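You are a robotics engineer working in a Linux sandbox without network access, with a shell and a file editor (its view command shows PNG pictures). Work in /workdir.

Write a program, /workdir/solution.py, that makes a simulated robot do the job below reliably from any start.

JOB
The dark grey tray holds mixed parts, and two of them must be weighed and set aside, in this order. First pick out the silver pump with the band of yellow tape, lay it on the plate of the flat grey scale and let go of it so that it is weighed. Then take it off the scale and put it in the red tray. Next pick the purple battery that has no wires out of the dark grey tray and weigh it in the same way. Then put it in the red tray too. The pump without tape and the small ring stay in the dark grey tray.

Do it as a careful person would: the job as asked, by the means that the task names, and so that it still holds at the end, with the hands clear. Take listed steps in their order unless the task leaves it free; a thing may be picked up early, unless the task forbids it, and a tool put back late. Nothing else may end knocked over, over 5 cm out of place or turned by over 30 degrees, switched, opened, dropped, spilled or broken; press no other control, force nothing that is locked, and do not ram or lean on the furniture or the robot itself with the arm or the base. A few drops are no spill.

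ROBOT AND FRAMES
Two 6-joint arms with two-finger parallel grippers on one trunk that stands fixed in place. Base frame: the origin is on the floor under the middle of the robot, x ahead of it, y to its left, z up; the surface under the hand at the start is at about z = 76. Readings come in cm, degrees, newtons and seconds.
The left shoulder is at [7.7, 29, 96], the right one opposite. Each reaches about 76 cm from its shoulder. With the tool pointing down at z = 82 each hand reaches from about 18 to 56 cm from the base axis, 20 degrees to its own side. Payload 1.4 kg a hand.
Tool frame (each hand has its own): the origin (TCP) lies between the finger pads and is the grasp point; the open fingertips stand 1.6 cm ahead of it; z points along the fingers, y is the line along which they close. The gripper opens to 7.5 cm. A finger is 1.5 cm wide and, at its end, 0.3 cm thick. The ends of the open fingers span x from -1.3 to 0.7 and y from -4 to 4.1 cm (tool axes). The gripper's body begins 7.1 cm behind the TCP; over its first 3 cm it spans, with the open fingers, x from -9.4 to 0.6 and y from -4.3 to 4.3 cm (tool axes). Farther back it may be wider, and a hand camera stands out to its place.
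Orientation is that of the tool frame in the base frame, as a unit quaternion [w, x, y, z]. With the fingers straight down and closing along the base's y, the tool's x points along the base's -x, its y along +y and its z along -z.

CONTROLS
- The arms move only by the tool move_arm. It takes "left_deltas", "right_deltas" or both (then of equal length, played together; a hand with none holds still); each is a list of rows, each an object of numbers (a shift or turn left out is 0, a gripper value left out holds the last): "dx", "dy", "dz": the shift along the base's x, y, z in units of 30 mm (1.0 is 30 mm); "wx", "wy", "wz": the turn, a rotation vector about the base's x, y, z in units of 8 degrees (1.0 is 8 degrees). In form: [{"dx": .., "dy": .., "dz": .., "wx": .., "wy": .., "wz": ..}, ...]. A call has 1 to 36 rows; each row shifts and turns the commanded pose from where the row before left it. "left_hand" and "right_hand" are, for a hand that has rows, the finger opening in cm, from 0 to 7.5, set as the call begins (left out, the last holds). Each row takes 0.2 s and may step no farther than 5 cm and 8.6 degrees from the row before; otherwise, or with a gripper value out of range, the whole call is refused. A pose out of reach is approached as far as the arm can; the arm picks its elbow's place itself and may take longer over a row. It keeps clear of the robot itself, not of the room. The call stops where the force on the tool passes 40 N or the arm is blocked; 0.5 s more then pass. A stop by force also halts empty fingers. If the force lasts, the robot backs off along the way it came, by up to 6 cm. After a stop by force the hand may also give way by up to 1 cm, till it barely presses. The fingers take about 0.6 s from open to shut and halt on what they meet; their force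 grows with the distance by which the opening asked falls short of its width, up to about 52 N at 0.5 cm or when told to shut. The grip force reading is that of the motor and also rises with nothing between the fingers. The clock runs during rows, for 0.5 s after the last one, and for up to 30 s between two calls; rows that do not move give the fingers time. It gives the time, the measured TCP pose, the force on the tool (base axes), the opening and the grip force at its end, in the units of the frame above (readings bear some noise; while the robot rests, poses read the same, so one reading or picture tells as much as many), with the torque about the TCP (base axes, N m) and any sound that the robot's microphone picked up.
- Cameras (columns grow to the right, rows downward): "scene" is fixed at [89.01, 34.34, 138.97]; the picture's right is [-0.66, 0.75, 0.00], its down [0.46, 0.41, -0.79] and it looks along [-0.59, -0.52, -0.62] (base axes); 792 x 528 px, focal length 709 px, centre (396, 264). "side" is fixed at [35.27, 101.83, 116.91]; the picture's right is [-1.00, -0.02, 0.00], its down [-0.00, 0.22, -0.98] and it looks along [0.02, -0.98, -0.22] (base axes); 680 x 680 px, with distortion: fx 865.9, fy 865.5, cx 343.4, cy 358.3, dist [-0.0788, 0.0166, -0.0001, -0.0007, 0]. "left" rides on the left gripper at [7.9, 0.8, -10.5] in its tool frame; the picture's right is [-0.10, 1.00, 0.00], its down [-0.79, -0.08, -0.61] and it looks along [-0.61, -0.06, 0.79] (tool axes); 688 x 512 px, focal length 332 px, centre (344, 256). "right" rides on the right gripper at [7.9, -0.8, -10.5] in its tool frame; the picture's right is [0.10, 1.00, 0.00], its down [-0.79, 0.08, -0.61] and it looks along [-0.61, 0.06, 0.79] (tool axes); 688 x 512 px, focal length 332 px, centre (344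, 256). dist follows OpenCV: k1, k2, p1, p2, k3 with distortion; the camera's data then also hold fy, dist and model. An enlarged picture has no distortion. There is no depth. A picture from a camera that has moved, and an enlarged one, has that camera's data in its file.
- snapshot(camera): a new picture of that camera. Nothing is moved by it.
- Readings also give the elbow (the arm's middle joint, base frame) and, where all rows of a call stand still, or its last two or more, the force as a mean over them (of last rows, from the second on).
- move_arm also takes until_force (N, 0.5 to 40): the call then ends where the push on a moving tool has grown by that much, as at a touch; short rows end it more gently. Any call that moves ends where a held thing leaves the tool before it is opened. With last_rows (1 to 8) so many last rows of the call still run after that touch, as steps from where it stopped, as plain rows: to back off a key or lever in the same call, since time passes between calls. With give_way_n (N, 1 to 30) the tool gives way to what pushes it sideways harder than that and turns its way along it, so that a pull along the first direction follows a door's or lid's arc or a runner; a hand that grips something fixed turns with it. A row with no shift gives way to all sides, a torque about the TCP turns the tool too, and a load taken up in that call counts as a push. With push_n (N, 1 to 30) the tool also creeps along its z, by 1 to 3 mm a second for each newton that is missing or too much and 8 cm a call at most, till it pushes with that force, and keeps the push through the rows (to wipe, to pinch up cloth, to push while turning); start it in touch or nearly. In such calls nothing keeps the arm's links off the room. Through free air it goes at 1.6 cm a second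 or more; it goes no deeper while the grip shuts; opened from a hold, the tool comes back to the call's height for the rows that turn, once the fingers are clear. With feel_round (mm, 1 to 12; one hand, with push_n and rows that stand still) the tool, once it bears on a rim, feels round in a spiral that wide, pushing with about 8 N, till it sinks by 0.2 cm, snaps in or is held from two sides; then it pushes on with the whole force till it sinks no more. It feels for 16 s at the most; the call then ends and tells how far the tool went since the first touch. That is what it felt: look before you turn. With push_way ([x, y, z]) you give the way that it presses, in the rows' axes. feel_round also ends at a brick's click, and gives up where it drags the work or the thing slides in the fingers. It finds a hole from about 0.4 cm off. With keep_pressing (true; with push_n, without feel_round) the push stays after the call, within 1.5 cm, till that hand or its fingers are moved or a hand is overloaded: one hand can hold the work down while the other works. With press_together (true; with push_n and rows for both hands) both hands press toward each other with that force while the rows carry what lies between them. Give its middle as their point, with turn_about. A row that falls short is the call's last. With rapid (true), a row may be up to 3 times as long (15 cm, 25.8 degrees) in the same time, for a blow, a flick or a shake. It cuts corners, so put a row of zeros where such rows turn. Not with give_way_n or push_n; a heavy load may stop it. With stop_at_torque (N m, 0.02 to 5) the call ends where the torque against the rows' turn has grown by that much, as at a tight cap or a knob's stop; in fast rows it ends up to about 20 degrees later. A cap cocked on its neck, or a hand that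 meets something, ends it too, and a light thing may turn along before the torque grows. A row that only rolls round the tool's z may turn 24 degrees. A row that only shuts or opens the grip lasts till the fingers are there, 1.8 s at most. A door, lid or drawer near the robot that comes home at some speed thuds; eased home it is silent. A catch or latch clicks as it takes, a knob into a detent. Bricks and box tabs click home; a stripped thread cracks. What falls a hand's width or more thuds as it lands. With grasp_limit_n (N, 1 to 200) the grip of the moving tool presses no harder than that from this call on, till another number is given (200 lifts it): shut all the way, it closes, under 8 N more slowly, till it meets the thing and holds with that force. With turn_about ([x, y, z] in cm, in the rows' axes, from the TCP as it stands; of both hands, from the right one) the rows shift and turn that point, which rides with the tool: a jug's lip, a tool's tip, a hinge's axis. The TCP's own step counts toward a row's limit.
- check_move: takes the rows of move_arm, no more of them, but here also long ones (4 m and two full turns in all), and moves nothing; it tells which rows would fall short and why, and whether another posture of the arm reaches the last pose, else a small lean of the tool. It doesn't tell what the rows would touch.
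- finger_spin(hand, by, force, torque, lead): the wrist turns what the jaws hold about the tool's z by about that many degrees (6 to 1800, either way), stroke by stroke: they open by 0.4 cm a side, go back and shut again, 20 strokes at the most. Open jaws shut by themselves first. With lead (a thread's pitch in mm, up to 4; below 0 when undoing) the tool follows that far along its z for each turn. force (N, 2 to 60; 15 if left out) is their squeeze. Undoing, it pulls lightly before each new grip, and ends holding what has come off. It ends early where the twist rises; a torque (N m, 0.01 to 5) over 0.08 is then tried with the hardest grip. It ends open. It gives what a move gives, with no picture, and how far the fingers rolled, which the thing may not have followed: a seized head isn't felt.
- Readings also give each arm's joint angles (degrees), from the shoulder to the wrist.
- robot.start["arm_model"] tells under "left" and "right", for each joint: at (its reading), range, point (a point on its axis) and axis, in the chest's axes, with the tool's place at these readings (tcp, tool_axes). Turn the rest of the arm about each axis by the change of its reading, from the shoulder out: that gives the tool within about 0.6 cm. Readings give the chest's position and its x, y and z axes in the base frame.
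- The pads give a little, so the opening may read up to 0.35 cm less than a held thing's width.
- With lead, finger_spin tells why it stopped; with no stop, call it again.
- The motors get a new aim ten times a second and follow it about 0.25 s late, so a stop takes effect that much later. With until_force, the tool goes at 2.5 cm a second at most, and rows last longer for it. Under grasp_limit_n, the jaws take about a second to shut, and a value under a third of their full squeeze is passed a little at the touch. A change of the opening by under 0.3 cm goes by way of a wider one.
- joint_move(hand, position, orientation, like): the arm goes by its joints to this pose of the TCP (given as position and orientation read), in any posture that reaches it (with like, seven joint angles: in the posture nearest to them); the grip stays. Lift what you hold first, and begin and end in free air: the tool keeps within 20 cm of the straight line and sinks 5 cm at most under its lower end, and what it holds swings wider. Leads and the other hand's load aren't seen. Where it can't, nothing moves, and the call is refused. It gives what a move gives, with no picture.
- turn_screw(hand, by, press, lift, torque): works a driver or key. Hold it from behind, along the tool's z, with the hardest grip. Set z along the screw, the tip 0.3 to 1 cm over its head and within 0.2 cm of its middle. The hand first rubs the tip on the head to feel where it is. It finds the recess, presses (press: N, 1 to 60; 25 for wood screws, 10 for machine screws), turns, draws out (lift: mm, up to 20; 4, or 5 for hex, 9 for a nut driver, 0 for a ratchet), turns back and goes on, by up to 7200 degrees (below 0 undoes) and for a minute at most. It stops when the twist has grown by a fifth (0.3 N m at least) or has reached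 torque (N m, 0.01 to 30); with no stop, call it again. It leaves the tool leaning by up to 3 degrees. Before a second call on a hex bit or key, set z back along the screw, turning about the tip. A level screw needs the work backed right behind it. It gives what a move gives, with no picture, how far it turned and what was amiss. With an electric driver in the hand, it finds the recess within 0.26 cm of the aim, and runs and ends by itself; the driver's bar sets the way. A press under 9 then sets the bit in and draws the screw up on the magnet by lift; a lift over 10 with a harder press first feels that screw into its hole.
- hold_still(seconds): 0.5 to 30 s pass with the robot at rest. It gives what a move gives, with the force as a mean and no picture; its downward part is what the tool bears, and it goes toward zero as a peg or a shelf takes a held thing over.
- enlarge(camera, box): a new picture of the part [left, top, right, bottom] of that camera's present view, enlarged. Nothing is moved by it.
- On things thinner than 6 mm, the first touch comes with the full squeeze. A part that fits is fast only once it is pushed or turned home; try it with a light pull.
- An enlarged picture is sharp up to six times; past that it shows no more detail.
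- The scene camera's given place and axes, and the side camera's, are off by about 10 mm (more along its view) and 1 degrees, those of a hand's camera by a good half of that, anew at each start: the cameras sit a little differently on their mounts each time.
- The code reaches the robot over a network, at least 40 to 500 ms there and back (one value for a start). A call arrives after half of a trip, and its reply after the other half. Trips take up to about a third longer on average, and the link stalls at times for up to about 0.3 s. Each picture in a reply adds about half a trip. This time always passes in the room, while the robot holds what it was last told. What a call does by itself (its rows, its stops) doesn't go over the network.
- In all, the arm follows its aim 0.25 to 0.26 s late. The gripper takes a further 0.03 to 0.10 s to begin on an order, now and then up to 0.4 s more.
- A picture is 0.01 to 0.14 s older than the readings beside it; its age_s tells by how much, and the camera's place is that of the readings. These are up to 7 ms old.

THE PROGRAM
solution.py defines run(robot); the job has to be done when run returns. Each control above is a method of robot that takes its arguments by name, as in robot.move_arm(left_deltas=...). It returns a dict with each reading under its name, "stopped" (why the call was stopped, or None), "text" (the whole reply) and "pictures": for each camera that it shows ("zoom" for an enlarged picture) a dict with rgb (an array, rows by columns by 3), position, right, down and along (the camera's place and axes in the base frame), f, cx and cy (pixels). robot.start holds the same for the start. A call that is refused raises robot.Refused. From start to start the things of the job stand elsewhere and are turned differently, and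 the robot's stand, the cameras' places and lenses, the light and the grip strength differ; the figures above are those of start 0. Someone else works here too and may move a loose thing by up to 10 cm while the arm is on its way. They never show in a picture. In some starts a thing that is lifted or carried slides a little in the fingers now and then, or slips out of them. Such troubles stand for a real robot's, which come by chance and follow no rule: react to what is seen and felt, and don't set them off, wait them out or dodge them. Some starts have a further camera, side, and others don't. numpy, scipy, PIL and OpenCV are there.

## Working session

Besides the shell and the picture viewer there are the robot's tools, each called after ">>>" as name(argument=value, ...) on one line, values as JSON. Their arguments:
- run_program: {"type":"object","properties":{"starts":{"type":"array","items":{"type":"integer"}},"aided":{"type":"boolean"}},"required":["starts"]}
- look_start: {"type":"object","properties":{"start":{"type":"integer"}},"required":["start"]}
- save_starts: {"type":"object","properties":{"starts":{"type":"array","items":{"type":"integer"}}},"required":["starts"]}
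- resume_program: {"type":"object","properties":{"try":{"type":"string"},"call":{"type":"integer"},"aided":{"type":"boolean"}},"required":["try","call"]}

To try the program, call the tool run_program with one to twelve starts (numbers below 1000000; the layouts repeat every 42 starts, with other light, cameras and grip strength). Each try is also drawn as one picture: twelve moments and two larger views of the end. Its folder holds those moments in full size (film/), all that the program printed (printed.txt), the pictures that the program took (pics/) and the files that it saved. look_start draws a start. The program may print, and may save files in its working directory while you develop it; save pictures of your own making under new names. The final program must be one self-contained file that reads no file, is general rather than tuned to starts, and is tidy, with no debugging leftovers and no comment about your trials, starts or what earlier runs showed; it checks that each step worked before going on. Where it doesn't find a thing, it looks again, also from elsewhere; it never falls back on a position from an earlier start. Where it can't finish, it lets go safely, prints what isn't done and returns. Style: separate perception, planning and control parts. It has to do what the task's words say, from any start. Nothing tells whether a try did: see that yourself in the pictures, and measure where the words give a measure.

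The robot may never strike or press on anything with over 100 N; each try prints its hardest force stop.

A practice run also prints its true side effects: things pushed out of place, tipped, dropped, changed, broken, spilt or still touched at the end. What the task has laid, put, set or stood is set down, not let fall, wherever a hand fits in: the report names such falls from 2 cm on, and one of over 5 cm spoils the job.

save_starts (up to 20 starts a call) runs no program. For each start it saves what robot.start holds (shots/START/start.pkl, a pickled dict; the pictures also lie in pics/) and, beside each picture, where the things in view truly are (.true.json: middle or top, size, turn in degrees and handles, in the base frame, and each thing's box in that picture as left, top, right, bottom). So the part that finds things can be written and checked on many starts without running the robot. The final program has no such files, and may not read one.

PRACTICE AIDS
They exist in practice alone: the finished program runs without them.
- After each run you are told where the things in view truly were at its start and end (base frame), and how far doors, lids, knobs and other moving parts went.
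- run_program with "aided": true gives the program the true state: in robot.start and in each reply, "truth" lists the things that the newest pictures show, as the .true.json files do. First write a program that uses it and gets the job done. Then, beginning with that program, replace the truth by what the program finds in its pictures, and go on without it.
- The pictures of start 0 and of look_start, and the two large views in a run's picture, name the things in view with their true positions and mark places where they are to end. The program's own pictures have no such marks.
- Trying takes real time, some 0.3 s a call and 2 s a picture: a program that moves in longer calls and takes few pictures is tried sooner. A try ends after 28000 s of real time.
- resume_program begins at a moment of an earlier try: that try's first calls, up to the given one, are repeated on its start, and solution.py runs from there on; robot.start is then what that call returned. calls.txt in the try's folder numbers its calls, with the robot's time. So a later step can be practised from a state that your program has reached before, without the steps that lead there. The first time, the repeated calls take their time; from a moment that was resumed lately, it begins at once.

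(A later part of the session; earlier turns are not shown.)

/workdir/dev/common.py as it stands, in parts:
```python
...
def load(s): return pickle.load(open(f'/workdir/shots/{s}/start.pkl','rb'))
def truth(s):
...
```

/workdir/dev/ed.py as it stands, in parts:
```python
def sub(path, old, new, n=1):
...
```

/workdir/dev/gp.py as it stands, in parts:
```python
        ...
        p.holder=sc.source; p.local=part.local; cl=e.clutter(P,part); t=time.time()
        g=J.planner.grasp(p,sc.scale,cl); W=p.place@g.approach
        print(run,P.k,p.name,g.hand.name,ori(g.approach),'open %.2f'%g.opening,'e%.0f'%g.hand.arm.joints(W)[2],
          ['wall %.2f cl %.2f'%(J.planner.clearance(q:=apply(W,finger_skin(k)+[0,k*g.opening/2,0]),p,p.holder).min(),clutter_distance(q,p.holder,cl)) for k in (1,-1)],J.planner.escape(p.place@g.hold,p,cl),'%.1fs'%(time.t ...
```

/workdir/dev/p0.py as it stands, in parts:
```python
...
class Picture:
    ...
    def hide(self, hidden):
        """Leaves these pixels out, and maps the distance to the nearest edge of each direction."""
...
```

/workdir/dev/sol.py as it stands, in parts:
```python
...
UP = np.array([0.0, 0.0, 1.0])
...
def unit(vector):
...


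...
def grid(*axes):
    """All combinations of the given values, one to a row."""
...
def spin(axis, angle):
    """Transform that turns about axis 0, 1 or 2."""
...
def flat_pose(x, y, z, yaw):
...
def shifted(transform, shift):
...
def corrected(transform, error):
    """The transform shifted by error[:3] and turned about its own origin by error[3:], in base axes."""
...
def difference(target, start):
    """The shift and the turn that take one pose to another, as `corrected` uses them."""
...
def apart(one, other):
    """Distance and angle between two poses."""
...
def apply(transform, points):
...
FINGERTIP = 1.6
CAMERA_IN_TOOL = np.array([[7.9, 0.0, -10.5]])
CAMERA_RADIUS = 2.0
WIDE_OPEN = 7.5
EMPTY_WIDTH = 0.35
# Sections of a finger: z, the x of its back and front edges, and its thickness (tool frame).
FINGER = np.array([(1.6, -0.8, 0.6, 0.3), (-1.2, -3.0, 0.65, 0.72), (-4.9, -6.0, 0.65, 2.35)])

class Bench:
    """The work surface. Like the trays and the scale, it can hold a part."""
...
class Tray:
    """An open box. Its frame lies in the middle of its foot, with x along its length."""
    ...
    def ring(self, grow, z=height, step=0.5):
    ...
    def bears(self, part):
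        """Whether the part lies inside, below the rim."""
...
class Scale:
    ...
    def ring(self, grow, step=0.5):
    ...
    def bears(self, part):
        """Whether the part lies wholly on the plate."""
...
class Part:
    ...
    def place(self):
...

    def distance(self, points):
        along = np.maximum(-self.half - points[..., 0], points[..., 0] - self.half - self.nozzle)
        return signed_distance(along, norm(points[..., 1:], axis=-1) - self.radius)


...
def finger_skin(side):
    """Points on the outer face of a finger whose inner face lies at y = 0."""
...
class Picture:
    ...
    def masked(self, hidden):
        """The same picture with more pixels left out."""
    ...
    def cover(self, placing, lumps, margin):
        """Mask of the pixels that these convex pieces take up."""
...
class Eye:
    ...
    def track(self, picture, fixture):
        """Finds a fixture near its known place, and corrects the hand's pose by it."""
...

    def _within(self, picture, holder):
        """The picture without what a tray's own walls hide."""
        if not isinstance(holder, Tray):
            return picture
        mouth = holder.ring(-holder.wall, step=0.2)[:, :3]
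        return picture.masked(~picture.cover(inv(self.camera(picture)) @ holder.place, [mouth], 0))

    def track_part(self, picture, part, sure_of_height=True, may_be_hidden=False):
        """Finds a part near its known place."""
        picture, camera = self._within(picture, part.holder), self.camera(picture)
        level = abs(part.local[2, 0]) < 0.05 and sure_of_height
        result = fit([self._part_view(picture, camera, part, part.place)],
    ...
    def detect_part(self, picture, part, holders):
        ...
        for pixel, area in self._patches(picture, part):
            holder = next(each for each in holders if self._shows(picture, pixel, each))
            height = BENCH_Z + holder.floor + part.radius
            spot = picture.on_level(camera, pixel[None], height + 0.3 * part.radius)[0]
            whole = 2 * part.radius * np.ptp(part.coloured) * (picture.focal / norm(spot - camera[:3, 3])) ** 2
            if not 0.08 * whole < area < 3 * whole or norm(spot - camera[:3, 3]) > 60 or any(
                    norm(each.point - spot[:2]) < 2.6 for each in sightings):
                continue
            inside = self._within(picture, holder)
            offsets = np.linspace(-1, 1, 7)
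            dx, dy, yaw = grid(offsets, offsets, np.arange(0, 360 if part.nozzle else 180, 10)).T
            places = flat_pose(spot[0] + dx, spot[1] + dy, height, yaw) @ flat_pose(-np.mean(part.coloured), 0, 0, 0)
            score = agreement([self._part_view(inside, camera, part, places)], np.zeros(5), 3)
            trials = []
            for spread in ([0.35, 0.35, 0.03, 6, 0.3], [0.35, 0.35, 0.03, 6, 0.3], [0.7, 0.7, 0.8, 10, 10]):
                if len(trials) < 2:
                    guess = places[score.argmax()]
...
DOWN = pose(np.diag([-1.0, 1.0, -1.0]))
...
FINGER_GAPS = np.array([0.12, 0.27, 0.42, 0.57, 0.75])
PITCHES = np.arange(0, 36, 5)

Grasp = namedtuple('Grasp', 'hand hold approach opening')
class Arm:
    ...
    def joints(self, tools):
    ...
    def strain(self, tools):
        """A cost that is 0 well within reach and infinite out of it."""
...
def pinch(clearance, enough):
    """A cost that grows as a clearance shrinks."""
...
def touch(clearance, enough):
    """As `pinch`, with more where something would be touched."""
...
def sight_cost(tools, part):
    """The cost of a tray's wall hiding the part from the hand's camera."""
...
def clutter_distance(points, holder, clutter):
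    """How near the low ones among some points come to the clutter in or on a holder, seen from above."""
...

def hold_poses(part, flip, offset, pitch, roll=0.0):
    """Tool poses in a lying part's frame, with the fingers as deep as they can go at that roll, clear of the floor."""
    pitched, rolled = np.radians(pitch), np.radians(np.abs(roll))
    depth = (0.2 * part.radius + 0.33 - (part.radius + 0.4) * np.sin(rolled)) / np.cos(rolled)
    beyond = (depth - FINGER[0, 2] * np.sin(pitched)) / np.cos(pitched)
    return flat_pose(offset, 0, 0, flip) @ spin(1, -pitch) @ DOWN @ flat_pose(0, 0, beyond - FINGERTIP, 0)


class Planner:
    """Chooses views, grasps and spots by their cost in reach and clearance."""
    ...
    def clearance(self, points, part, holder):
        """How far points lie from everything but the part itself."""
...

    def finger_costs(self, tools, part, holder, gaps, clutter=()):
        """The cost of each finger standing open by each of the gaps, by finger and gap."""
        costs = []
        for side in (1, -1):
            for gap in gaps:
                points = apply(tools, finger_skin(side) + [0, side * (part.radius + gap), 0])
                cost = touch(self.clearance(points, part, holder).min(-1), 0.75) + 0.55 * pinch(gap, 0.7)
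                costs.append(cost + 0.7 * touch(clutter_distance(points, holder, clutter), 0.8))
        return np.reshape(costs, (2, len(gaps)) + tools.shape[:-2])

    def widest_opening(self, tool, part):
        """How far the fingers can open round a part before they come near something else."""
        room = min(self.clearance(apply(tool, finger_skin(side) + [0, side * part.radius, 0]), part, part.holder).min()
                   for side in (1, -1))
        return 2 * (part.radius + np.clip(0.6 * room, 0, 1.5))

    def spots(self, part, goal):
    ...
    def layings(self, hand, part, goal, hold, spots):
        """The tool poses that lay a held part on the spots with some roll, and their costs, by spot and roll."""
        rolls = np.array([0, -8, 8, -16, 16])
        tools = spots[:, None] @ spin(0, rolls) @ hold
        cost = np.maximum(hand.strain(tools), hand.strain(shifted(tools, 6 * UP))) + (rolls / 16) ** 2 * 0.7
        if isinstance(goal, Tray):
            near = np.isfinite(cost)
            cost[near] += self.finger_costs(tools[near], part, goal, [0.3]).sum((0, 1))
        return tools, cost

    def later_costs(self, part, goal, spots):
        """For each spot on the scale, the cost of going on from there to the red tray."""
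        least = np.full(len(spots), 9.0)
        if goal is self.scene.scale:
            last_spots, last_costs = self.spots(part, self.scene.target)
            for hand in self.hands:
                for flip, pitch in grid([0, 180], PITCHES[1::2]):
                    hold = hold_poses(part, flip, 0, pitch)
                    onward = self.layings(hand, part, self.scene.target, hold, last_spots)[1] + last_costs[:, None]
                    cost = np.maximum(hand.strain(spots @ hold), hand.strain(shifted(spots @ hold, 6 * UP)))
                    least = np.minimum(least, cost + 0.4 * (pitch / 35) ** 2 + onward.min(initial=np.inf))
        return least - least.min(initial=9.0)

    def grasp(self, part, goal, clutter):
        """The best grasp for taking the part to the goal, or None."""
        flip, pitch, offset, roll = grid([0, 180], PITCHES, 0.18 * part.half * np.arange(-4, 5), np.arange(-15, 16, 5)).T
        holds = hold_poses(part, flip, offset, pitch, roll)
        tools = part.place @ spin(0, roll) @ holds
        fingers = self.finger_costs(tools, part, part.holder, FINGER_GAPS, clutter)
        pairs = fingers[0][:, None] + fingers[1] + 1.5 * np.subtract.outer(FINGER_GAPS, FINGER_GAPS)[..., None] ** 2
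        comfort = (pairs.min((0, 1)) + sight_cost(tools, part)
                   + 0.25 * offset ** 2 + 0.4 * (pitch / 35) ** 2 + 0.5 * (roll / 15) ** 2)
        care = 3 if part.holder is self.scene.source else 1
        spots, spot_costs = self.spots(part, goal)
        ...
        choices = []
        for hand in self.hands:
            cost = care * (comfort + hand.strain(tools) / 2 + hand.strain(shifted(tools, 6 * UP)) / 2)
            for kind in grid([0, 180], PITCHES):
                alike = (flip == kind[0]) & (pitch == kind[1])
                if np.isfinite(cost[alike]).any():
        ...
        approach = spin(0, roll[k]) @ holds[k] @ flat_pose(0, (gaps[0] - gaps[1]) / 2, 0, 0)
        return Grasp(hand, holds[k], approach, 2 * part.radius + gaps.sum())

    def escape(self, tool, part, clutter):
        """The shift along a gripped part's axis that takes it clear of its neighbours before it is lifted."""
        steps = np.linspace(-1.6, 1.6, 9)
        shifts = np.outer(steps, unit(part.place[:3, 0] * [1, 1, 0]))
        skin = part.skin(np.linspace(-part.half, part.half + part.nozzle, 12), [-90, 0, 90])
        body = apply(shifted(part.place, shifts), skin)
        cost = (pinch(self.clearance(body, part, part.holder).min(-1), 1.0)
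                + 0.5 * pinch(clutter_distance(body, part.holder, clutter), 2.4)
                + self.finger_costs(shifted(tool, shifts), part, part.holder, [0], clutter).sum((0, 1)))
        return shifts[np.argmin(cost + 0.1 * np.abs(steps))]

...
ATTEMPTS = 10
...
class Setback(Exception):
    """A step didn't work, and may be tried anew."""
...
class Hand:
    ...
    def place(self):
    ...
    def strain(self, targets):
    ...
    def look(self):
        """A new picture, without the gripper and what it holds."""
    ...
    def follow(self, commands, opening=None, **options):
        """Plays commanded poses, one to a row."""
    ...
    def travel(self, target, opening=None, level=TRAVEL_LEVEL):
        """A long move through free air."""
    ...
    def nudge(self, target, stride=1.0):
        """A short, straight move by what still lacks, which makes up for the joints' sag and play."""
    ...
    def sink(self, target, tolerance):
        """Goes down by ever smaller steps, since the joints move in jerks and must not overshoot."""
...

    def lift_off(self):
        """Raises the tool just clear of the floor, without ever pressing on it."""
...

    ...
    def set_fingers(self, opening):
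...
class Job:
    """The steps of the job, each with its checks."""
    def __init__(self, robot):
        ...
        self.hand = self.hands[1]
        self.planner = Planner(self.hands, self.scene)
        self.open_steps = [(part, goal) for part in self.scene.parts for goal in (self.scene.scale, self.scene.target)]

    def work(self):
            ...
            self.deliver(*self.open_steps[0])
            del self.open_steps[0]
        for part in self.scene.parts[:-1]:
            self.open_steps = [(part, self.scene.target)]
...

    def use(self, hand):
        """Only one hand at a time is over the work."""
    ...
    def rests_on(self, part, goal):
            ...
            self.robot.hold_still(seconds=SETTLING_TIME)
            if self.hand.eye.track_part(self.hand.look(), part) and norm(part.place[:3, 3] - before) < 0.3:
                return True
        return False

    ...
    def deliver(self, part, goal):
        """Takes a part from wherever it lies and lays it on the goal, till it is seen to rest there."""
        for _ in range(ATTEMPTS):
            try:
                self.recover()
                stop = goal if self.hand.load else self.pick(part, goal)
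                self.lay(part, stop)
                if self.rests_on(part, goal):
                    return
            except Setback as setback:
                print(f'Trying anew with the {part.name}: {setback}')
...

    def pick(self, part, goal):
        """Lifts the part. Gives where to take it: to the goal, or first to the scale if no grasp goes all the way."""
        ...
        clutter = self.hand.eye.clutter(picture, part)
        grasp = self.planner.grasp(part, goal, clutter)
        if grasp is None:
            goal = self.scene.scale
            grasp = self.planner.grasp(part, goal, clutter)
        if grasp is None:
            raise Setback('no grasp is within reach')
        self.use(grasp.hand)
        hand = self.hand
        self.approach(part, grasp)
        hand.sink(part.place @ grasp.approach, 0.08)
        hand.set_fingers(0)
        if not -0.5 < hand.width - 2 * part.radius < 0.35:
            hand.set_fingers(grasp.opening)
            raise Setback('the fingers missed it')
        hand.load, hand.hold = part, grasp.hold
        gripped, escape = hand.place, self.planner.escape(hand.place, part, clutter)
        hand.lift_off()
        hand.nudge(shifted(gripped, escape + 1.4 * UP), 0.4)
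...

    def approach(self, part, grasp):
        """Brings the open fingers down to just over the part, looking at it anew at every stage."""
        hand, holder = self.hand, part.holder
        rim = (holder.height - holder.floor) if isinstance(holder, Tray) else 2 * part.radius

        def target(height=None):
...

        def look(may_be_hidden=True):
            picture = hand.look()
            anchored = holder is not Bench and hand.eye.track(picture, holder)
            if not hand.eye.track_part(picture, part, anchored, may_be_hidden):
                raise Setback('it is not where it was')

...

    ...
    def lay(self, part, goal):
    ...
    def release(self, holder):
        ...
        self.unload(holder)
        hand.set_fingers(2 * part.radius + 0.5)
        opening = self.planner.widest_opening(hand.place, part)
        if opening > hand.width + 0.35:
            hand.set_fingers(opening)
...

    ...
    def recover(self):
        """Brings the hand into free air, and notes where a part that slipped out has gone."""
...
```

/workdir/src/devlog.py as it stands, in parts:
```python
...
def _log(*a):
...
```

View /tmp/a.png

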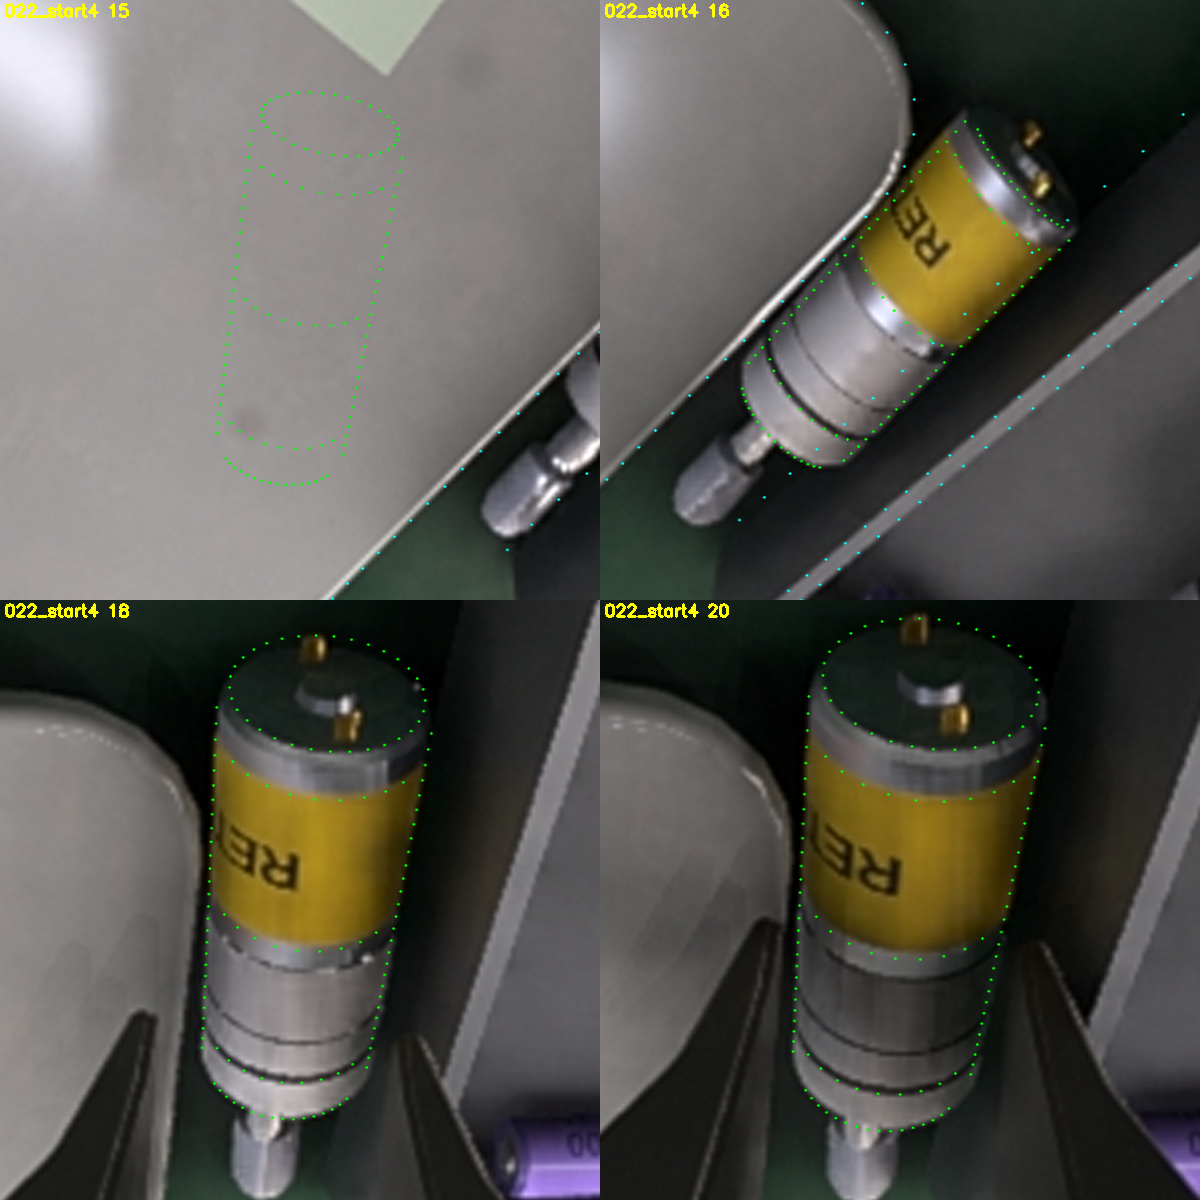

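```bash
cd /workdir; cp -r src src_v4; cd dev; cat ed.py; cat > /tmp/e1.py <<'EOF'
from ed import *
sub(S, '''    def distance(self, points):
        along = np.maximum(-self.half''', '''    def grip_half(self, hold):
        """Half the width between fingers that hold the part across its middle, or by its ends."""
        return np.where(np.abs(hold[..., 0, 1]) > 0.7, self.half, self.radius)

    def distance(self, points):
        along = np.maximum(-self.half''')
sub(L, '''def hold_poses(part, flip, offset, pitch, roll=0.0):
    """Tool poses in a lying part's frame, with the fingers as deep as they can go at that roll, clear of the floor."""
    pitched, rolled = np.radians(pitch), np.radians(np.abs(roll))
    depth = (0.2 * part.radius + 0.33 - (part.radius + 0.4) * np.sin(rolled)) / np.cos(rolled)
    beyond = (depth - FINGER[0, 2] * np.sin(pitched)) / np.cos(pitched)
    return flat_pose(offset, 0, 0, flip) @ spin(1, -pitch) @ DOWN @ flat_pose(0, 0, beyond - FINGERTIP, 0)
''', '''def hold_poses(part, yaw, offset, pitch, roll=0.0):
    """Tool poses in a lying part's frame, with the fingers as deep as the floor allows at that roll.

    With a yaw of 90 or 270 the fingers close on the part's ends, and stay above its nozzle.
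    """
    pitched, rolled = np.radians(pitch), np.radians(np.abs(roll))
    depth = (0.2 * part.radius + 0.33 - (part.radius + 0.4) * np.sin(rolled)) / np.cos(rolled)
    beyond = (depth - FINGER[0, 2] * np.sin(pitched)) / np.cos(pitched)
    beyond = np.where(yaw % 180 * part.nozzle > 0, -NOZZLE_RADIUS, beyond)
    lean = flat_pose(offset, 0, 0, 0) @ spin(1, -pitch)
    return spin(2, yaw) @ lean @ DOWN @ flat_pose(0, 0, beyond - FINGERTIP, 0)
''')
sub(S, 'EMPTY_WIDTH = 0.35\n', 'EMPTY_WIDTH = 0.35\nNOZZLE_RADIUS = 0.5\n')
sub(L, 'PITCHES = np.arange(0, 36, 5)\n', 'YAWS = np.arange(0, 360, 90)\nPITCHES = np.arange(0, 36, 5)\n')
sub(L, '''    def finger_costs(self, tools, part, holder, gaps, clutter=()):''', '''    def finger_costs(self, tools, hold, part, holder, gaps, clutter=()):''')
sub(L, '''                points = apply(tools, finger_skin(side) + [0, side * (part.radius + gap), 0])
''', '''                points = apply(tools @ flat_pose(0, side * (part.grip_half(hold) + gap), 0, 0), finger_skin(side))
''')
sub(L, '''    def widest_opening(self, tool, part):
        """How far the fingers can open round a part before they come near something else."""
        room = min(self.clearance(apply(tool, finger_skin(side) + [0, side * part.radius, 0]), part, part.holder).min()
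                   for side in (1, -1))
        return 2 * (part.radius + np.clip(0.6 * room, 0, 1.5))
''', '''    def widest_opening(self, hand, part):
        """How far the fingers can open round a part before they come near something else."""
        half = part.grip_half(hand.hold)
        fingers = np.vstack([finger_skin(side) + [0, side * half, 0] for side in (1, -1)])
        room = self.clearance(apply(hand.place, fingers), part, part.holder).min()
        return 2 * (half + np.clip(0.6 * room, 0, 1.5))
''')
sub(L, 'self.finger_costs(tools[near], part, goal, [0.3])', 'self.finger_costs(tools[near], hold, part, goal, [0.3])')
sub(L, '''                for flip, pitch in grid([0, 180], PITCHES[1::2]):
                    hold = hold_poses(part, flip, 0, pitch)''', '''                for yaw, pitch in grid(YAWS[::2], PITCHES[1::2]):
                    hold = hold_poses(part, yaw, 0, pitch)''')
sub(L, '''    def grasp(self, part, goal, clutter):
        """The best grasp for taking the part to the goal, or None."""
        flip, pitch, offset, roll = grid([0, 180], PITCHES, 0.18 * part.half * np.arange(-4, 5), np.arange(-15, 16, 5)).T
        holds = hold_poses(part, flip, offset, pitch, roll)
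        tools = part.place @ spin(0, roll) @ holds
        fingers = self.finger_costs(tools, part, part.holder, FINGER_GAPS, clutter)
''', '''    def grasp(self, part, goal, clutter, misses):
        """The best grasp for taking the part to the goal, or None. `misses` are tool poses tried in vain."""
        yaw, pitch, step, roll = grid(YAWS, PITCHES, np.arange(-4, 5), np.arange(-15, 16, 5)).T
        by_ends = yaw % 180 > 0
        offset = step * np.where(by_ends, 0.1, 0.18 * part.half)
        holds = hold_poses(part, yaw, offset, pitch, roll)
        tools = part.place @ spin(0, roll) @ holds
        fingers = self.finger_costs(tools, holds, part, part.holder, FINGER_GAPS, clutter)
''')
sub(L, '''        comfort = (pairs.min((0, 1)) + sight_cost(tools, part)
                   + 0.25 * offset ** 2 + 0.4 * (pitch / 35) ** 2 + 0.5 * (roll / 15) ** 2)
''', '''        comfort = (pairs.min((0, 1)) + sight_cost(tools, part) + by_ends * (3 + 0.03 * step ** 2)
                   + 0.25 * offset ** 2 + 0.4 * (pitch / 35) ** 2 + 0.5 * (roll / 15) ** 2)
        for miss in misses:
            comfort += np.exp(-((difference(tools, miss) / [2, 2, 2, 30, 30, 30]) ** 2).sum(-1))
''')
sub(L, '''            for kind in grid([0, 180], PITCHES):
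                alike = (flip == kind[0]) & (pitch == kind[1])''', '''            for kind in grid(YAWS, PITCHES):
                alike = (yaw == kind[0]) & (pitch == kind[1])''')
sub(L, 'return Grasp(hand, holds[k], approach, 2 * part.radius + gaps.sum())', 'return Grasp(hand, holds[k], approach, 2 * part.grip_half(holds[k]) + gaps.sum())')
sub(L, '''    def escape(self, tool, part, clutter):
        """The shift along a gripped part's axis that takes it clear of its neighbours before it is lifted."""
        steps = np.linspace(-1.6, 1.6, 9)
        shifts = np.outer(steps, unit(part.place[:3, 0] * [1, 1, 0]))
''', '''    def escape(self, hand, clutter):
        """The level shift along the finger pads that takes a gripped part clear of its neighbours."""
        part, steps = hand.load, np.linspace(-1.6, 1.6, 9)
        shifts = np.outer(steps, unit(np.cross(hand.place[:3, 1], UP)))
''')
sub(L, '''        cost = (pinch(self.clearance(body, part, part.holder).min(-1), 1.0)
                + 0.5 * pinch(clutter_distance(body, part.holder, clutter), 2.4)
                + self.finger_costs(shifted(tool, shifts), part, part.holder, [0], clutter).sum((0, 1)))
''', '''        fingers = self.finger_costs(shifted(hand.place, shifts), hand.hold, part, part.holder, [0], clutter)
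        cost = (pinch(self.clearance(body, part, part.holder).min(-1), 1.0) + fingers.sum((0, 1))
                + 0.5 * pinch(clutter_distance(body, part.holder, clutter), 2.4))
''')
# perception
sub(P, '''    def _within(self, picture, holder):
        """The picture without what a tray's own walls hide."""
        if not isinstance(holder, Tray):
            return picture
        mouth = holder.ring(-holder.wall, step=0.2)[:, :3]
        return picture.masked(~picture.cover(inv(self.camera(picture)) @ holder.place, [mouth], 0))

    def track_part(self, picture, part, sure_of_height=True, may_be_hidden=False):
        """Finds a part near its known place."""
        picture, camera = self._within(picture, part.holder), self.camera(picture)
''', '''    def _within(self, picture, holder, fixtures):
        """The picture without what the trays' walls hide of a holder."""
        for tray in (each for each in fixtures if isinstance(each, Tray)):
            mouth = picture.cover(inv(self.camera(picture)) @ tray.place, [tray.ring(-tray.wall, step=0.2)[:, :3]], 0)
            picture = picture.masked(~mouth if tray is holder else mouth)
        return picture

    def track_part(self, picture, part, fixtures, sure_of_height=True, may_be_hidden=False):
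        """Finds a part near its known place."""
        picture, camera = self._within(picture, part.holder, fixtures), self.camera(picture)
''')
sub(P, 'inside = self._within(picture, holder)', 'inside = self._within(picture, holder, holders)')
# control
sub(C, '''    def lift_off(self):''', '''    def ease(self):
        """Takes most of the push off the joints, so that none of them slips on later."""
        self.follow([corrected(self.read, 0.3 * difference(self.command, self.read))])

    def lift_off(self):''')
sub(C, '''            if self.hand.eye.track_part(self.hand.look(), part) and norm(part.place[:3, 3] - before) < 0.3:
''', '''            seen = self.hand.eye.track_part(self.hand.look(), part, self.scene.fixtures)
            if seen and norm(part.place[:3, 3] - before) < 0.3:
''')
sub(C, '''        grasp = self.planner.grasp(part, goal, clutter)
        if grasp is None:
            goal = self.scene.scale
            grasp = self.planner.grasp(part, goal, clutter)
''', '''        grasp = self.planner.grasp(part, goal, clutter, self.misses)
        if grasp is None:
            goal = self.scene.scale
            grasp = self.planner.grasp(part, goal, clutter, self.misses)
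''')
sub(C, '''        self.use(grasp.hand)
        hand = self.hand
        self.approach(part, grasp)
        hand.sink(part.place @ grasp.approach, 0.08)
        hand.set_fingers(0)
        if not -0.5 < hand.width - 2 * part.radius < 0.35:
            hand.set_fingers(grasp.opening)
            raise Setback('the fingers missed it')
        hand.load, hand.hold = part, grasp.hold
        gripped, escape = hand.place, self.planner.escape(hand.place, part, clutter)
''', '''        self.misses.append(part.place @ grasp.approach)
        self.use(grasp.hand)
        hand = self.hand
        self.approach(part, grasp)
        hand.sink(part.place @ grasp.approach, 0.08)
        hand.ease()
        hand.set_fingers(0)
        if abs(hand.width - 2 * part.grip_half(grasp.hold)) > 0.5:
            hand.set_fingers(grasp.opening)
            raise Setback('the fingers missed it')
        hand.load, hand.hold, self.misses = part, grasp.hold, []
        gripped, escape = hand.place, self.planner.escape(hand, clutter)
''')
sub(C, '''        self.planner = Planner(self.hands, self.scene)
''', '''        self.planner, self.misses = Planner(self.hands, self.scene), []
''')
sub(C, '''        rim = (holder.height - holder.floor) if isinstance(holder, Tray) else 2 * part.radius
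''', '''        rim = 2 * part.radius if isinstance(holder, Scale) else Tray.height - holder.floor
        nearest = min(self.scene.fixtures, key=lambda each: norm(each.place[:3, 3] - part.place[:3, 3]))
''')
sub(C, '''            anchored = holder is not Bench and hand.eye.track(picture, holder)
            if not hand.eye.track_part(picture, part, anchored, may_be_hidden):
''', '''            anchored = hand.eye.track(picture, nearest if holder is Bench else holder)
            if not hand.eye.track_part(picture, part, self.scene.fixtures, anchored, may_be_hidden):
''')
sub(C, '''        hand.set_fingers(2 * part.radius + 0.5)
        opening = self.planner.widest_opening(hand.place, part)
''', '''        hand.set_fingers(max(hand.width, 2 * part.grip_half(hand.hold)) + 0.5)
        opening = self.planner.widest_opening(hand, part)
''')
EOF
cp /tmp/e1.py e1_tmp.py; python3 e1_tmp.py; rm e1_tmp.py; cat build.py; python3 build.py dev; cat t5.py | head -40
```

```text
def sub(path, old, new, n=1):
    path='/workdir/'+path
    s=open(path).read(); assert s.count(old)==n,(path,old,s.count(old)); open(path,'w').write(s.replace(old,new))
G='src/10_geometry.py'; S='src/20_shapes.py'; P='src/30_perception.py'; L='src/40_planning.py'; C='src/50_control.py'; D='src/devlog.py'
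import glob,sys
src=''.join(open(f).read() for f in sorted(glob.glob('/workdir/src/[0-9]*.py')))
open('/workdir/dev/sol.py','w').write(src)
if len(sys.argv)>1:
    open('/workdir/solution.py','w').write(src+(open('/workdir/src/devlog.py').read() if sys.argv[1]=='dev' else ''))
from common import *; from sol import *; import sol,time,sys,types
np.set_printoptions(precision=0,suppress=True,linewidth=220)
def ori(T):
    R = T[:3, :3] @ DOWN[:3, :3]; y, r, p = Rotation.from_matrix(R).as_euler('ZXY', degrees=True); return '[%.1f %.1f y%.0f r%.0f p%.0f]' % (*T[:2, 3], y, r, -p)
for s in map(int,sys.argv[1:]):
    S=load(s); T=truth(s); J=Job(types.SimpleNamespace(start=S)); sc=J.scene
    for n,f in (('pump tray',sc.source),('bench scale',sc.scale),('reject tray',sc.target)): f.place=flat_pose(*T[n]['centre'][:2],76,T[n]['yaw']+90)
    print(s,*[f.place[:2,3] for f in sc.fixtures],T['reject tray']['yaw']+90)
    for n,p in zip(('yellow-taped pump','bare battery cell'),sc.parts):
        p.holder=sc.source; p.local=inv(sc.source.place)@flat_pose(*T[n]['centre'],T[n]['yaw'])@flat_pose(-1.29 if p.nozzle else 0,0,0,0)
    cl=np.vstack([grid(np.arange(-4.9,1.2,.1),[1.4,3.8]),grid(np.arange(1.2,4.1,.1),[2.1,3.1]),[5.6,4.1]+1.35*np.c_[np.cos(np.arange(60)),np.sin(np.arange(60))]])
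    for p in sc.parts:
        out='   '
        for goal in (sc.scale,sc.target):
            t0=time.time(); g=J.planner.grasp(p,goal,cl if p.holder is sc.source else cl[:0])
            if g is None: out+=' NONE'; break
            h=g.hand; h.hold=g.hold; h.read=p.place@g.approach; sp=J.planner.laying(h,p,goal); W=goal.place@sp@g.hold
            out+='%s %s o%.1f e%.0f -> %s (%.1f %.1f) e%.0f %.0fs | '%(h.name[0],ori(g.approach),g.opening,h.arm.joints(h.read)[2],ori(W),*sp[:2,3],h.arm.joints(W)[2],time.time()-t0)
            p.holder,p.local=goal,levelled(sp,goal.floor+p.radius)
        print(out,flush=True)
```

```bash
cd /workdir/dev; sed -i 's/cl\[:0\])$/cl[:0],[])/' t5.py; sed -i 's/J.planner.grasp(p,sc.scale,cl)/J.planner.grasp(p,sc.scale,cl,[])/; s/,J.planner.escape(p.place@g.hold,p,cl)//' gp.py; python3 t5.py 0 4 8 12 | cut -c1-220; cat > t7.py <<'EOF'
from common import *; from sol import *; import sol,time,sys,types
np.set_printoptions(precision=1,suppress=True,linewidth=220)
def ori(T):
    R = T[:3, :3] @ DOWN[:3, :3]; y, r, p = Rotation.from_matrix(R).as_euler('ZXY', degrees=True); return '[%.1f %.1f %.1f y%.0f r%.0f p%.0f]' % (*T[:3, 3], y, r, -p)
for s in map(int,sys.argv[1:]):
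    S=load(s); T=truth(s); J=Job(types.SimpleNamespace(start=S)); sc=J.scene
    for n,f in (('pump tray',sc.source),('bench scale',sc.scale),('reject tray',sc.target)): f.place=flat_pose(*T[n]['centre'][:2],76,T[n]['yaw']+90)
    print(s,*[f.place[:2,3] for f in sc.fixtures])
    pump,bat=sc.parts
    cases=[('slot',pump,Bench,sc.source.place@flat_pose(0,-7.1,1.2,0)),('slot far',pump,Bench,sc.source.place@flat_pose(4,-7.1,1.2,0)),('inwall',pump,sc.source,flat_pose(-1,-4.2,1.5,0)),('inwall.5',pump,sc.source,flat_pose(-1,-3.7,1.5,0)),
      ('slot',bat,Bench,sc.source.place@flat_pose(4,-7.1,.72,0)),('slotw',bat,Bench,sc.source.place@flat_pose(4,-6.4,.72,0)),('inwall',bat,sc.source,flat_pose(0,-4.7,1.02,0)),('endwall',bat,sc.source,flat_pose(6.45,-1,1.02,90)),('scaleside',bat,Bench,sc.scale.place@flat_pose(0,-9.2,.72,0))]
    for name,p,holder,local in cases:
        pump.holder=bat.holder=None
        p.holder,p.local=holder,(inv(Bench.place)@local if holder is Bench else local)
        t0=time.time(); g=J.planner.grasp(p,sc.scale,np.zeros((0,2)),[])
        if g is None: print('  ',name,p.name,'NONE'); continue
        W=p.place@g.approach
        print('  ',name,p.name,g.hand.name,ori(g.approach),'o%.1f'%g.opening,g.hand.arm.joints(W),['%.2f'%J.planner.clearance(apply(W,finger_skin(k)+[0,k*g.opening/2,0]),p,p.holder).min() for k in (1,-1)],'%.1fs'%(time.time()-t0))
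EOF
python3 t7.py 4 8 22
```

```text
0 [45. 12.] [53. -5.] [ 53. -26.] 248.0
   l [-0.6 0.1 y0 r-5 p25] o3.5 e110 -> [53.0 -1.2 y-0 r-8 p25] (0.6 3.6) e57 2s | r [-0.6 -0.1 y-0 r5 p25] o3.9 e61 -> [53.8 -27.8 y68 r0 p25] (1.2 1.2) e77 1s | 
   l [-0.1 -0.3 y0 r10 p5] o2.1 e80 -> [52.2 -2.3 y-135 r16 p5] (-0.6 2.4) e58 3s | r [0.4 -0.0 y180 r0 p20] o2.9 e56 -> [51.5 -24.1 y68 r0 p20] (-1.2 -2.4) e83 1s | 
4 [45.  7.] [ 53. -10.] [ 56. -30.] 231.0
   r [-0.5 0.1 y-0 r-5 p20] o3.9 e55 -> [53.3 -11.5 y45 r0 p20] (0.6 -1.2) e69 2s | r [-0.3 0.0 y-0 r0 p15] o3.9 e58 -> [54.0 -30.2 y51 r0 p15] (1.2 -1.2) e71 1s | 
   r [0.6 -0.5 y180 r-15 p20] o2.1 e57 -> [53.2 -11.6 y45 r0 p20] (0.6 -1.2) e69 3s | r [0.3 -0.0 y180 r0 p15] o2.9 e58 -> [56.0 -33.4 y51 r-0 p15] (2.4 2.4) e60 1s | 
8 [50.  7.] [ 58. -10.] [ 58. -38.] 5.0
   r [-0.7 0.1 y0 r-5 p30] o3.5 e53 -> [58.0 -12.8 y30 r0 p30] (0.6 -2.4) e71 2s | r [-0.5 0.0 y-0 r0 p25] o3.9 e60 -> [56.4 -37.2 y5 r0 p25] (-1.2 1.2) e80 1s | 
   r [0.9 -0.5 y180 r-15 p30] o2.1 e48 -> [57.9 -11.6 y30 r0 p30] (0.6 -1.2) e70 3s | r [0.6 -0.0 y180 r0 p25] o2.9 e58 -> [55.4 -40.9 y5 r0 p25] (-2.4 -2.4) e80 0s | 
12 [27. 37.] [44. 30.] [45.  4.] 4.0
   l [0.5 0.1 y-0 r-5 p-0] o3.5 e137 -> [44.6 31.7 y-0 r0 p-0] (0.6 1.2) e85 2s | l [-0.2 0.0 y-0 r0 p10] o3.9 e102 -> [43.8 4.7 y4 r0 p10] (-1.2 1.2) e76 1s | 
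   l [-0.1 -0.3 y0 r10 p5] o2.4 e141 -> [44.8 30.9 y-45 r0 p5] (0.6 0.0) e95 3s | l [-0.2 0.0 y-0 r0 p10] o2.9 e100 -> [42.9 1.0 y4 r0 p10] (-2.4 -2.4) e70 1s | 
4 [45.  7.] [ 53. -10.] [ 55.9 -29.8]
   slot taped pump right [-0.0 -0.9 1.8 y90 r0 p30] o7.6 [ 32.1  47.   83.4  32.6  64.9 -54.1] ['0.52', '0.41'] 1.0s
   slot far taped pump right [-0.0 -0.9 1.9 y90 r0 p25] o7.6 [ 31.1  57.5  62.4  46.6  68.8 -56.3] ['0.37', '0.45'] 1.1s
   inwall taped pump left [0.0 1.1 1.8 y-90 r0 p30] o7.6 [ 29.5  42.2  91.3  30.6  64.2 -56.8] ['0.71', '0.71'] 1.1s
   inwall.5 taped pump left [0.0 1.0 1.8 y-90 r0 p30] o7.6 [ 29.1  41.9  91.9  30.6  64.1 -57.3] ['1.08', '1.08'] 1.1s
   slot bare battery right [-0.0 -0.6 1.2 y90 r0 p35] o6.5 [ 28.5  54.6  73.1  33.9  59.7 -56.5] ['0.25', '0.29'] 2.4s
   slotw bare battery right [-0.0 -1.3 1.2 y90 r0 p35] o6.5 [ 28.5  54.6  73.   33.9  59.7 -56.4] ['0.24', '0.32'] 2.4s
   inwall bare battery left [0.0 1.3 1.2 y-90 r0 p35] o6.5 [ 27.7  44.2  91.8  25.9  59.5 -57.3] ['0.36', '0.36'] 2.6s
   endwall bare battery right [0.1 1.2 1.2 y-90 r0 p35] o6.0 [ 43.3  61.5  59.7  31.7 113.1  37.6] ['0.26', '0.26'] 2.3s
   scaleside bare battery right [-0.0 -0.7 1.7 y90 r0 p15] o6.5 [ 12.   55.3  66.9  54.6  75.3 -77.6] ['0.26', '0.13'] 2.2s
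8 [50.  7.] [ 58. -10.] [ 58.2 -38.2]
   slot taped pump right [-0.0 -0.9 1.8 y90 r0 p30] o7.6 [ 29.1  57.4  63.6  43.4  64.1 -57.3] ['0.52', '0.41'] 1.0s
   slot far taped pump right [-0.0 -0.9 1.7 y90 r0 p35] o7.6 [ 25.7  66.7  46.8  49.6  58.9 -59.6] ['0.49', '0.49'] 0.9s
   inwall taped pump left [0.0 1.2 1.7 y-90 r0 p35] o7.6 [ 25.   50.4  77.6  35.5  58.7 -60.3] ['0.83', '0.83'] 1.0s
   inwall.5 taped pump left [0.0 1.1 1.8 y-90 r0 p30] o7.6 [ 26.2  51.5  74.1  40.2  63.3 -60.4] ['1.08', '1.08'] 1.1s
   slot bare battery right [-0.0 -0.6 1.2 y90 r0 p35] o6.5 [ 26.   67.9  46.9  48.2  59.  -59.3] ['0.25', '0.29'] 1.8s
   slotw bare battery right [-0.0 -1.3 1.2 y90 r0 p35] o6.5 [ 26.   67.9  46.8  48.3  59.  -59.3] ['0.24', '0.32'] 2.0s
   inwall bare battery left [0.0 1.3 1.2 y-90 r-0 p35] o6.5 [ 25.   53.9  73.5  36.1  58.7 -60.4] ['0.33', '0.33'] 2.4s
   endwall bare battery left [0.1 1.3 1.2 y-90 r-0 p35] o5.7 [ 29.   52.7  77.7  18.1 106.1  24.4] ['0.33', '0.32'] 2.1s
   scaleside bare battery right [-0.7 -0.4 1.4 y-0 r10 p25] o2.0 [ 8.8 52.  77.2 24.5 84.8 12.2] ['-0.44', '2.10'] 1.5s
22 [40. 12.] [48. -5.] [ 39.2 -36.1]
   slot taped pump left [0.0 0.1 2.1 y-90 r0 p5] o7.6 [ 39.4  45.5  83.8  47.5  86.1 -50.4] ['0.56', '0.56'] 1.0s
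   slot far taped pump left [0.0 0.1 2.1 y-90 r0 p5] o7.6 [ 36.3  52.7  70.5  53.9  86.  -53.5] ['0.58', '0.56'] 1.3s
   inwall taped pump left [0.0 1.1 1.8 y-90 r0 p30] o7.6 [ 26.6  30.3 112.   23.2  63.5 -59.9] ['0.70', '0.70'] 1.1s
   inwall.5 taped pump left [0.0 0.9 1.9 y-90 r0 p25] o7.6 [ 28.3  31.1 109.3  27.2  68.2 -59.2] ['0.82', '0.82'] 1.1s
   slot bare battery left [0.0 0.3 1.3 y-90 r0 p5] o6.5 [ 36.1  53.5  72.   51.6  86.  -53.8] ['0.25', '0.25'] 2.8s
   slotw bare battery left [0.0 -0.3 1.5 y-90 r0 p-0] o6.5 [ 37.4  56.6  66.4  57.   90.  -52.5] ['0.34', '0.29'] 2.9s
   inwall bare battery left [0.0 1.3 1.2 y-90 r0 p35] o6.5 [ 24.5  32.9 112.2  18.7  58.5 -60.9] ['0.36', '0.36'] 2.4s
   endwall bare battery left [0.1 1.2 1.2 y-90 r0 p35] o6.0 [ 29.6  32.7 114.9   1.  106.5  25. ] ['0.26', '0.26'] 2.0s
   scaleside bare battery right [-0.0 -0.4 1.2 y-90 r0 p-0] o6.5 [ 14.7  46.9  85.4  47.7  90.  104.7] ['0.51', '0.51'] 2.5s
```

```bash
cd /workdir/dev; cat > e1_tmp.py <<'EOF'
from ed import *
sub(L, '''    def widest_opening(self, hand, part):''', '''    def camera_cost(self, tools, part):
        """The cost of the hand's camera coming near a tray or the scale."""
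        return touch(self.clearance(apply(tools, CAMERA_IN_TOOL)[..., 0, :], part, Bench) - CAMERA_RADIUS, 1.2)

    def widest_opening(self, hand, part):''')
sub(L, '''            cost[near] += self.finger_costs(tools[near], hold, part, goal, [0.3]).sum((0, 1))
''', '''            fingers = self.finger_costs(tools[near], hold, part, goal, [0.3])
            cost[near] += fingers.sum((0, 1)) + self.camera_cost(tools[near], part)
''')
sub(L, '''        comfort = (pairs.min((0, 1)) + sight_cost(tools, part) + by_ends * (3 + 0.03 * step ** 2)
                   + 0.25 * offset ** 2 + 0.4 * (pitch / 35) ** 2 + 0.5 * (roll / 15) ** 2)
''', '''        comfort = (pairs.min((0, 1)) + sight_cost(tools, part) + self.camera_cost(tools, part)
                   + np.where(by_ends, 3 + 3 * offset ** 2, 0.25 * offset ** 2)
                   + 0.4 * (pitch / 35) ** 2 + 0.5 * (roll / 15) ** 2)
''')
sub(C, '''        for _ in range(ATTEMPTS):
            try:
                self.recover()
                stop = goal if self.hand.load else self.pick(part, goal)
                self.lay(part, stop)
''', '''        for _ in range(ATTEMPTS):
            try:
                self.recover()
                if self.hand.load:
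                    self.lay(part, goal)
                elif not (len(self.misses) > 1 and part.holder is goal and goal.bears(part)):
                    self.lay(part, self.pick(part, goal))
''')
sub(C, '''            del self.open_steps[0]
''', '''            self.open_steps, self.misses = self.open_steps[1:], []
''')
EOF
python3 e1_tmp.py; rm e1_tmp.py
cat > ../src/droptest.py <<'EOF'


# ---- development: lets a part go at an awkward place, to test the recovery ----
_DROPS = {  # red tray x at the start -> [(part, goal, frame, x, y, yaw)]
    55.9: [('taped pump', 'scale', 'source', 1.0, -7.1, 0), ('bare battery', 'red tray', 'target', 0, 6.6, 0)],
    39.2: [('taped pump', 'scale', 'source', 2.5, -7.1, 0), ('bare battery', 'scale', 'source', 3.0, -7.0, 0)],
    53.4: [('taped pump', 'red tray', 'scale', 0, -9.9, 0), ('bare battery', 'scale', 'source', 0, -4.6, 0)],
    49.5: [('taped pump', 'scale', 'source', 0, -4.1, 0), ('bare battery', 'red tray', 'scale', -2, -9.3, 0)],
    48.7: [('taped pump', 'scale', 'source', 1, -6.5, 60), ('bare battery', 'scale', 'scale', -13, 0, 30)],
    37.7: [('taped pump', 'red tray', 'target', 0, 7.1, 0), ('bare battery', 'red tray', 'target', 0, 4.6, 0)],
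}
_carry = Job.carry
def _drop(self, part, goal):
    key = [t['centre'][0] for t in self.robot.start['truth'] if t['name'] == 'reject tray'][0]
    for d in _DROPS.get(key, []):
        if d[:2] == (part.name, goal.name):
            _DROPS[key].remove(d); hand = self.hand; best = []
            for yaw in (0, 180):
                for sign in ((1, -1) if d[2] == 'target' else (1,)):
                    for roll in (0, -15, 15):
                        T = getattr(self.scene, d[2]).place @ flat_pose(d[3], sign * d[4], (4.6 if d[2] != 'scale' else 3) + part.radius, d[5] + yaw) @ spin(0, roll) @ hand.hold
                        best.append((hand.strain(T[None])[0] + abs(roll) / 30 + 0.01 * apart(T, hand.place)[1], T))
            c, T = min(best, key=lambda b: b[0]); _log('DROP', d, c)
            if np.isfinite(c):
                hand.travel(shifted(T, 2 * UP), level=T[2, 3] + 2)
                hand.eye.track(hand.look(), getattr(self.scene, d[2]))
                hand.nudge(T); hand.nudge(T); hand.set_fingers(hand.width + 1)
                hand.nudge(shifted(T, 3 * UP))
                raise Setback('test drop')
    return _carry(self, part, goal)
Job.carry = _drop
EOF
python3 build.py dev; python3 t7.py 4 | cut -c1-150; cat ../src/droptest.py >> ../solution.py; python3 -c "
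from common import *
for s in (4,22,0,3,9,10): print(s, truth(s)['reject tray']['centre'])"
```

```text
4 [45.  7.] [ 53. -10.] [ 55.9 -29.8]
   slot taped pump right [-0.0 -0.9 1.8 y90 r0 p30] o7.6 [ 32.1  47.   83.4  32.6  64.9 -54.1] ['0.52', '0.41'] 1.1s
   slot far taped pump right [-0.0 -0.9 1.9 y90 r0 p25] o7.6 [ 31.1  57.5  62.4  46.6  68.8 -56.3] ['0.37', '0.45'] 1.0s
   inwall taped pump left [0.0 1.1 1.8 y-90 r0 p30] o7.6 [ 29.5  42.2  91.3  30.6  64.2 -56.8] ['0.71', '0.71'] 1.2s
   inwall.5 taped pump left [0.0 1.0 1.8 y-90 r0 p30] o7.6 [ 29.1  41.9  91.9  30.6  64.1 -57.3] ['1.08', '1.08'] 1.1s
   slot bare battery right [-0.0 -0.6 1.2 y90 r0 p35] o6.5 [ 28.5  54.6  73.1  33.9  59.7 -56.5] ['0.25', '0.29'] 2.7s
   slotw bare battery right [-0.0 -1.3 1.2 y90 r0 p35] o6.5 [ 28.5  54.6  73.   33.9  59.7 -56.4] ['0.24', '0.32'] 2.5s
   inwall bare battery left [0.0 1.3 1.2 y-90 r0 p35] o6.5 [ 27.7  44.2  91.8  25.9  59.5 -57.3] ['0.36', '0.36'] 2.6s
   endwall bare battery right [0.1 1.2 1.2 y-90 r0 p35] o6.0 [ 43.3  61.5  59.7  31.7 113.1  37.6] ['0.26', '0.26'] 2.4s
   scaleside bare battery right [-0.0 -0.7 1.7 y90 r0 p15] o6.5 [ 12.   55.3  66.9  54.6  75.3 -77.6] ['0.26', '0.13'] 2.5s
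4 [55.9, -29.8, 78.0]
22 [39.2, -36.1, 78.0]
0 [53.4, -25.7, 78.0]
3 [49.5, -29.4, 78.0]
9 [48.7, -21.3, 78.0]
10 [37.7, -35.3, 78.0]
```

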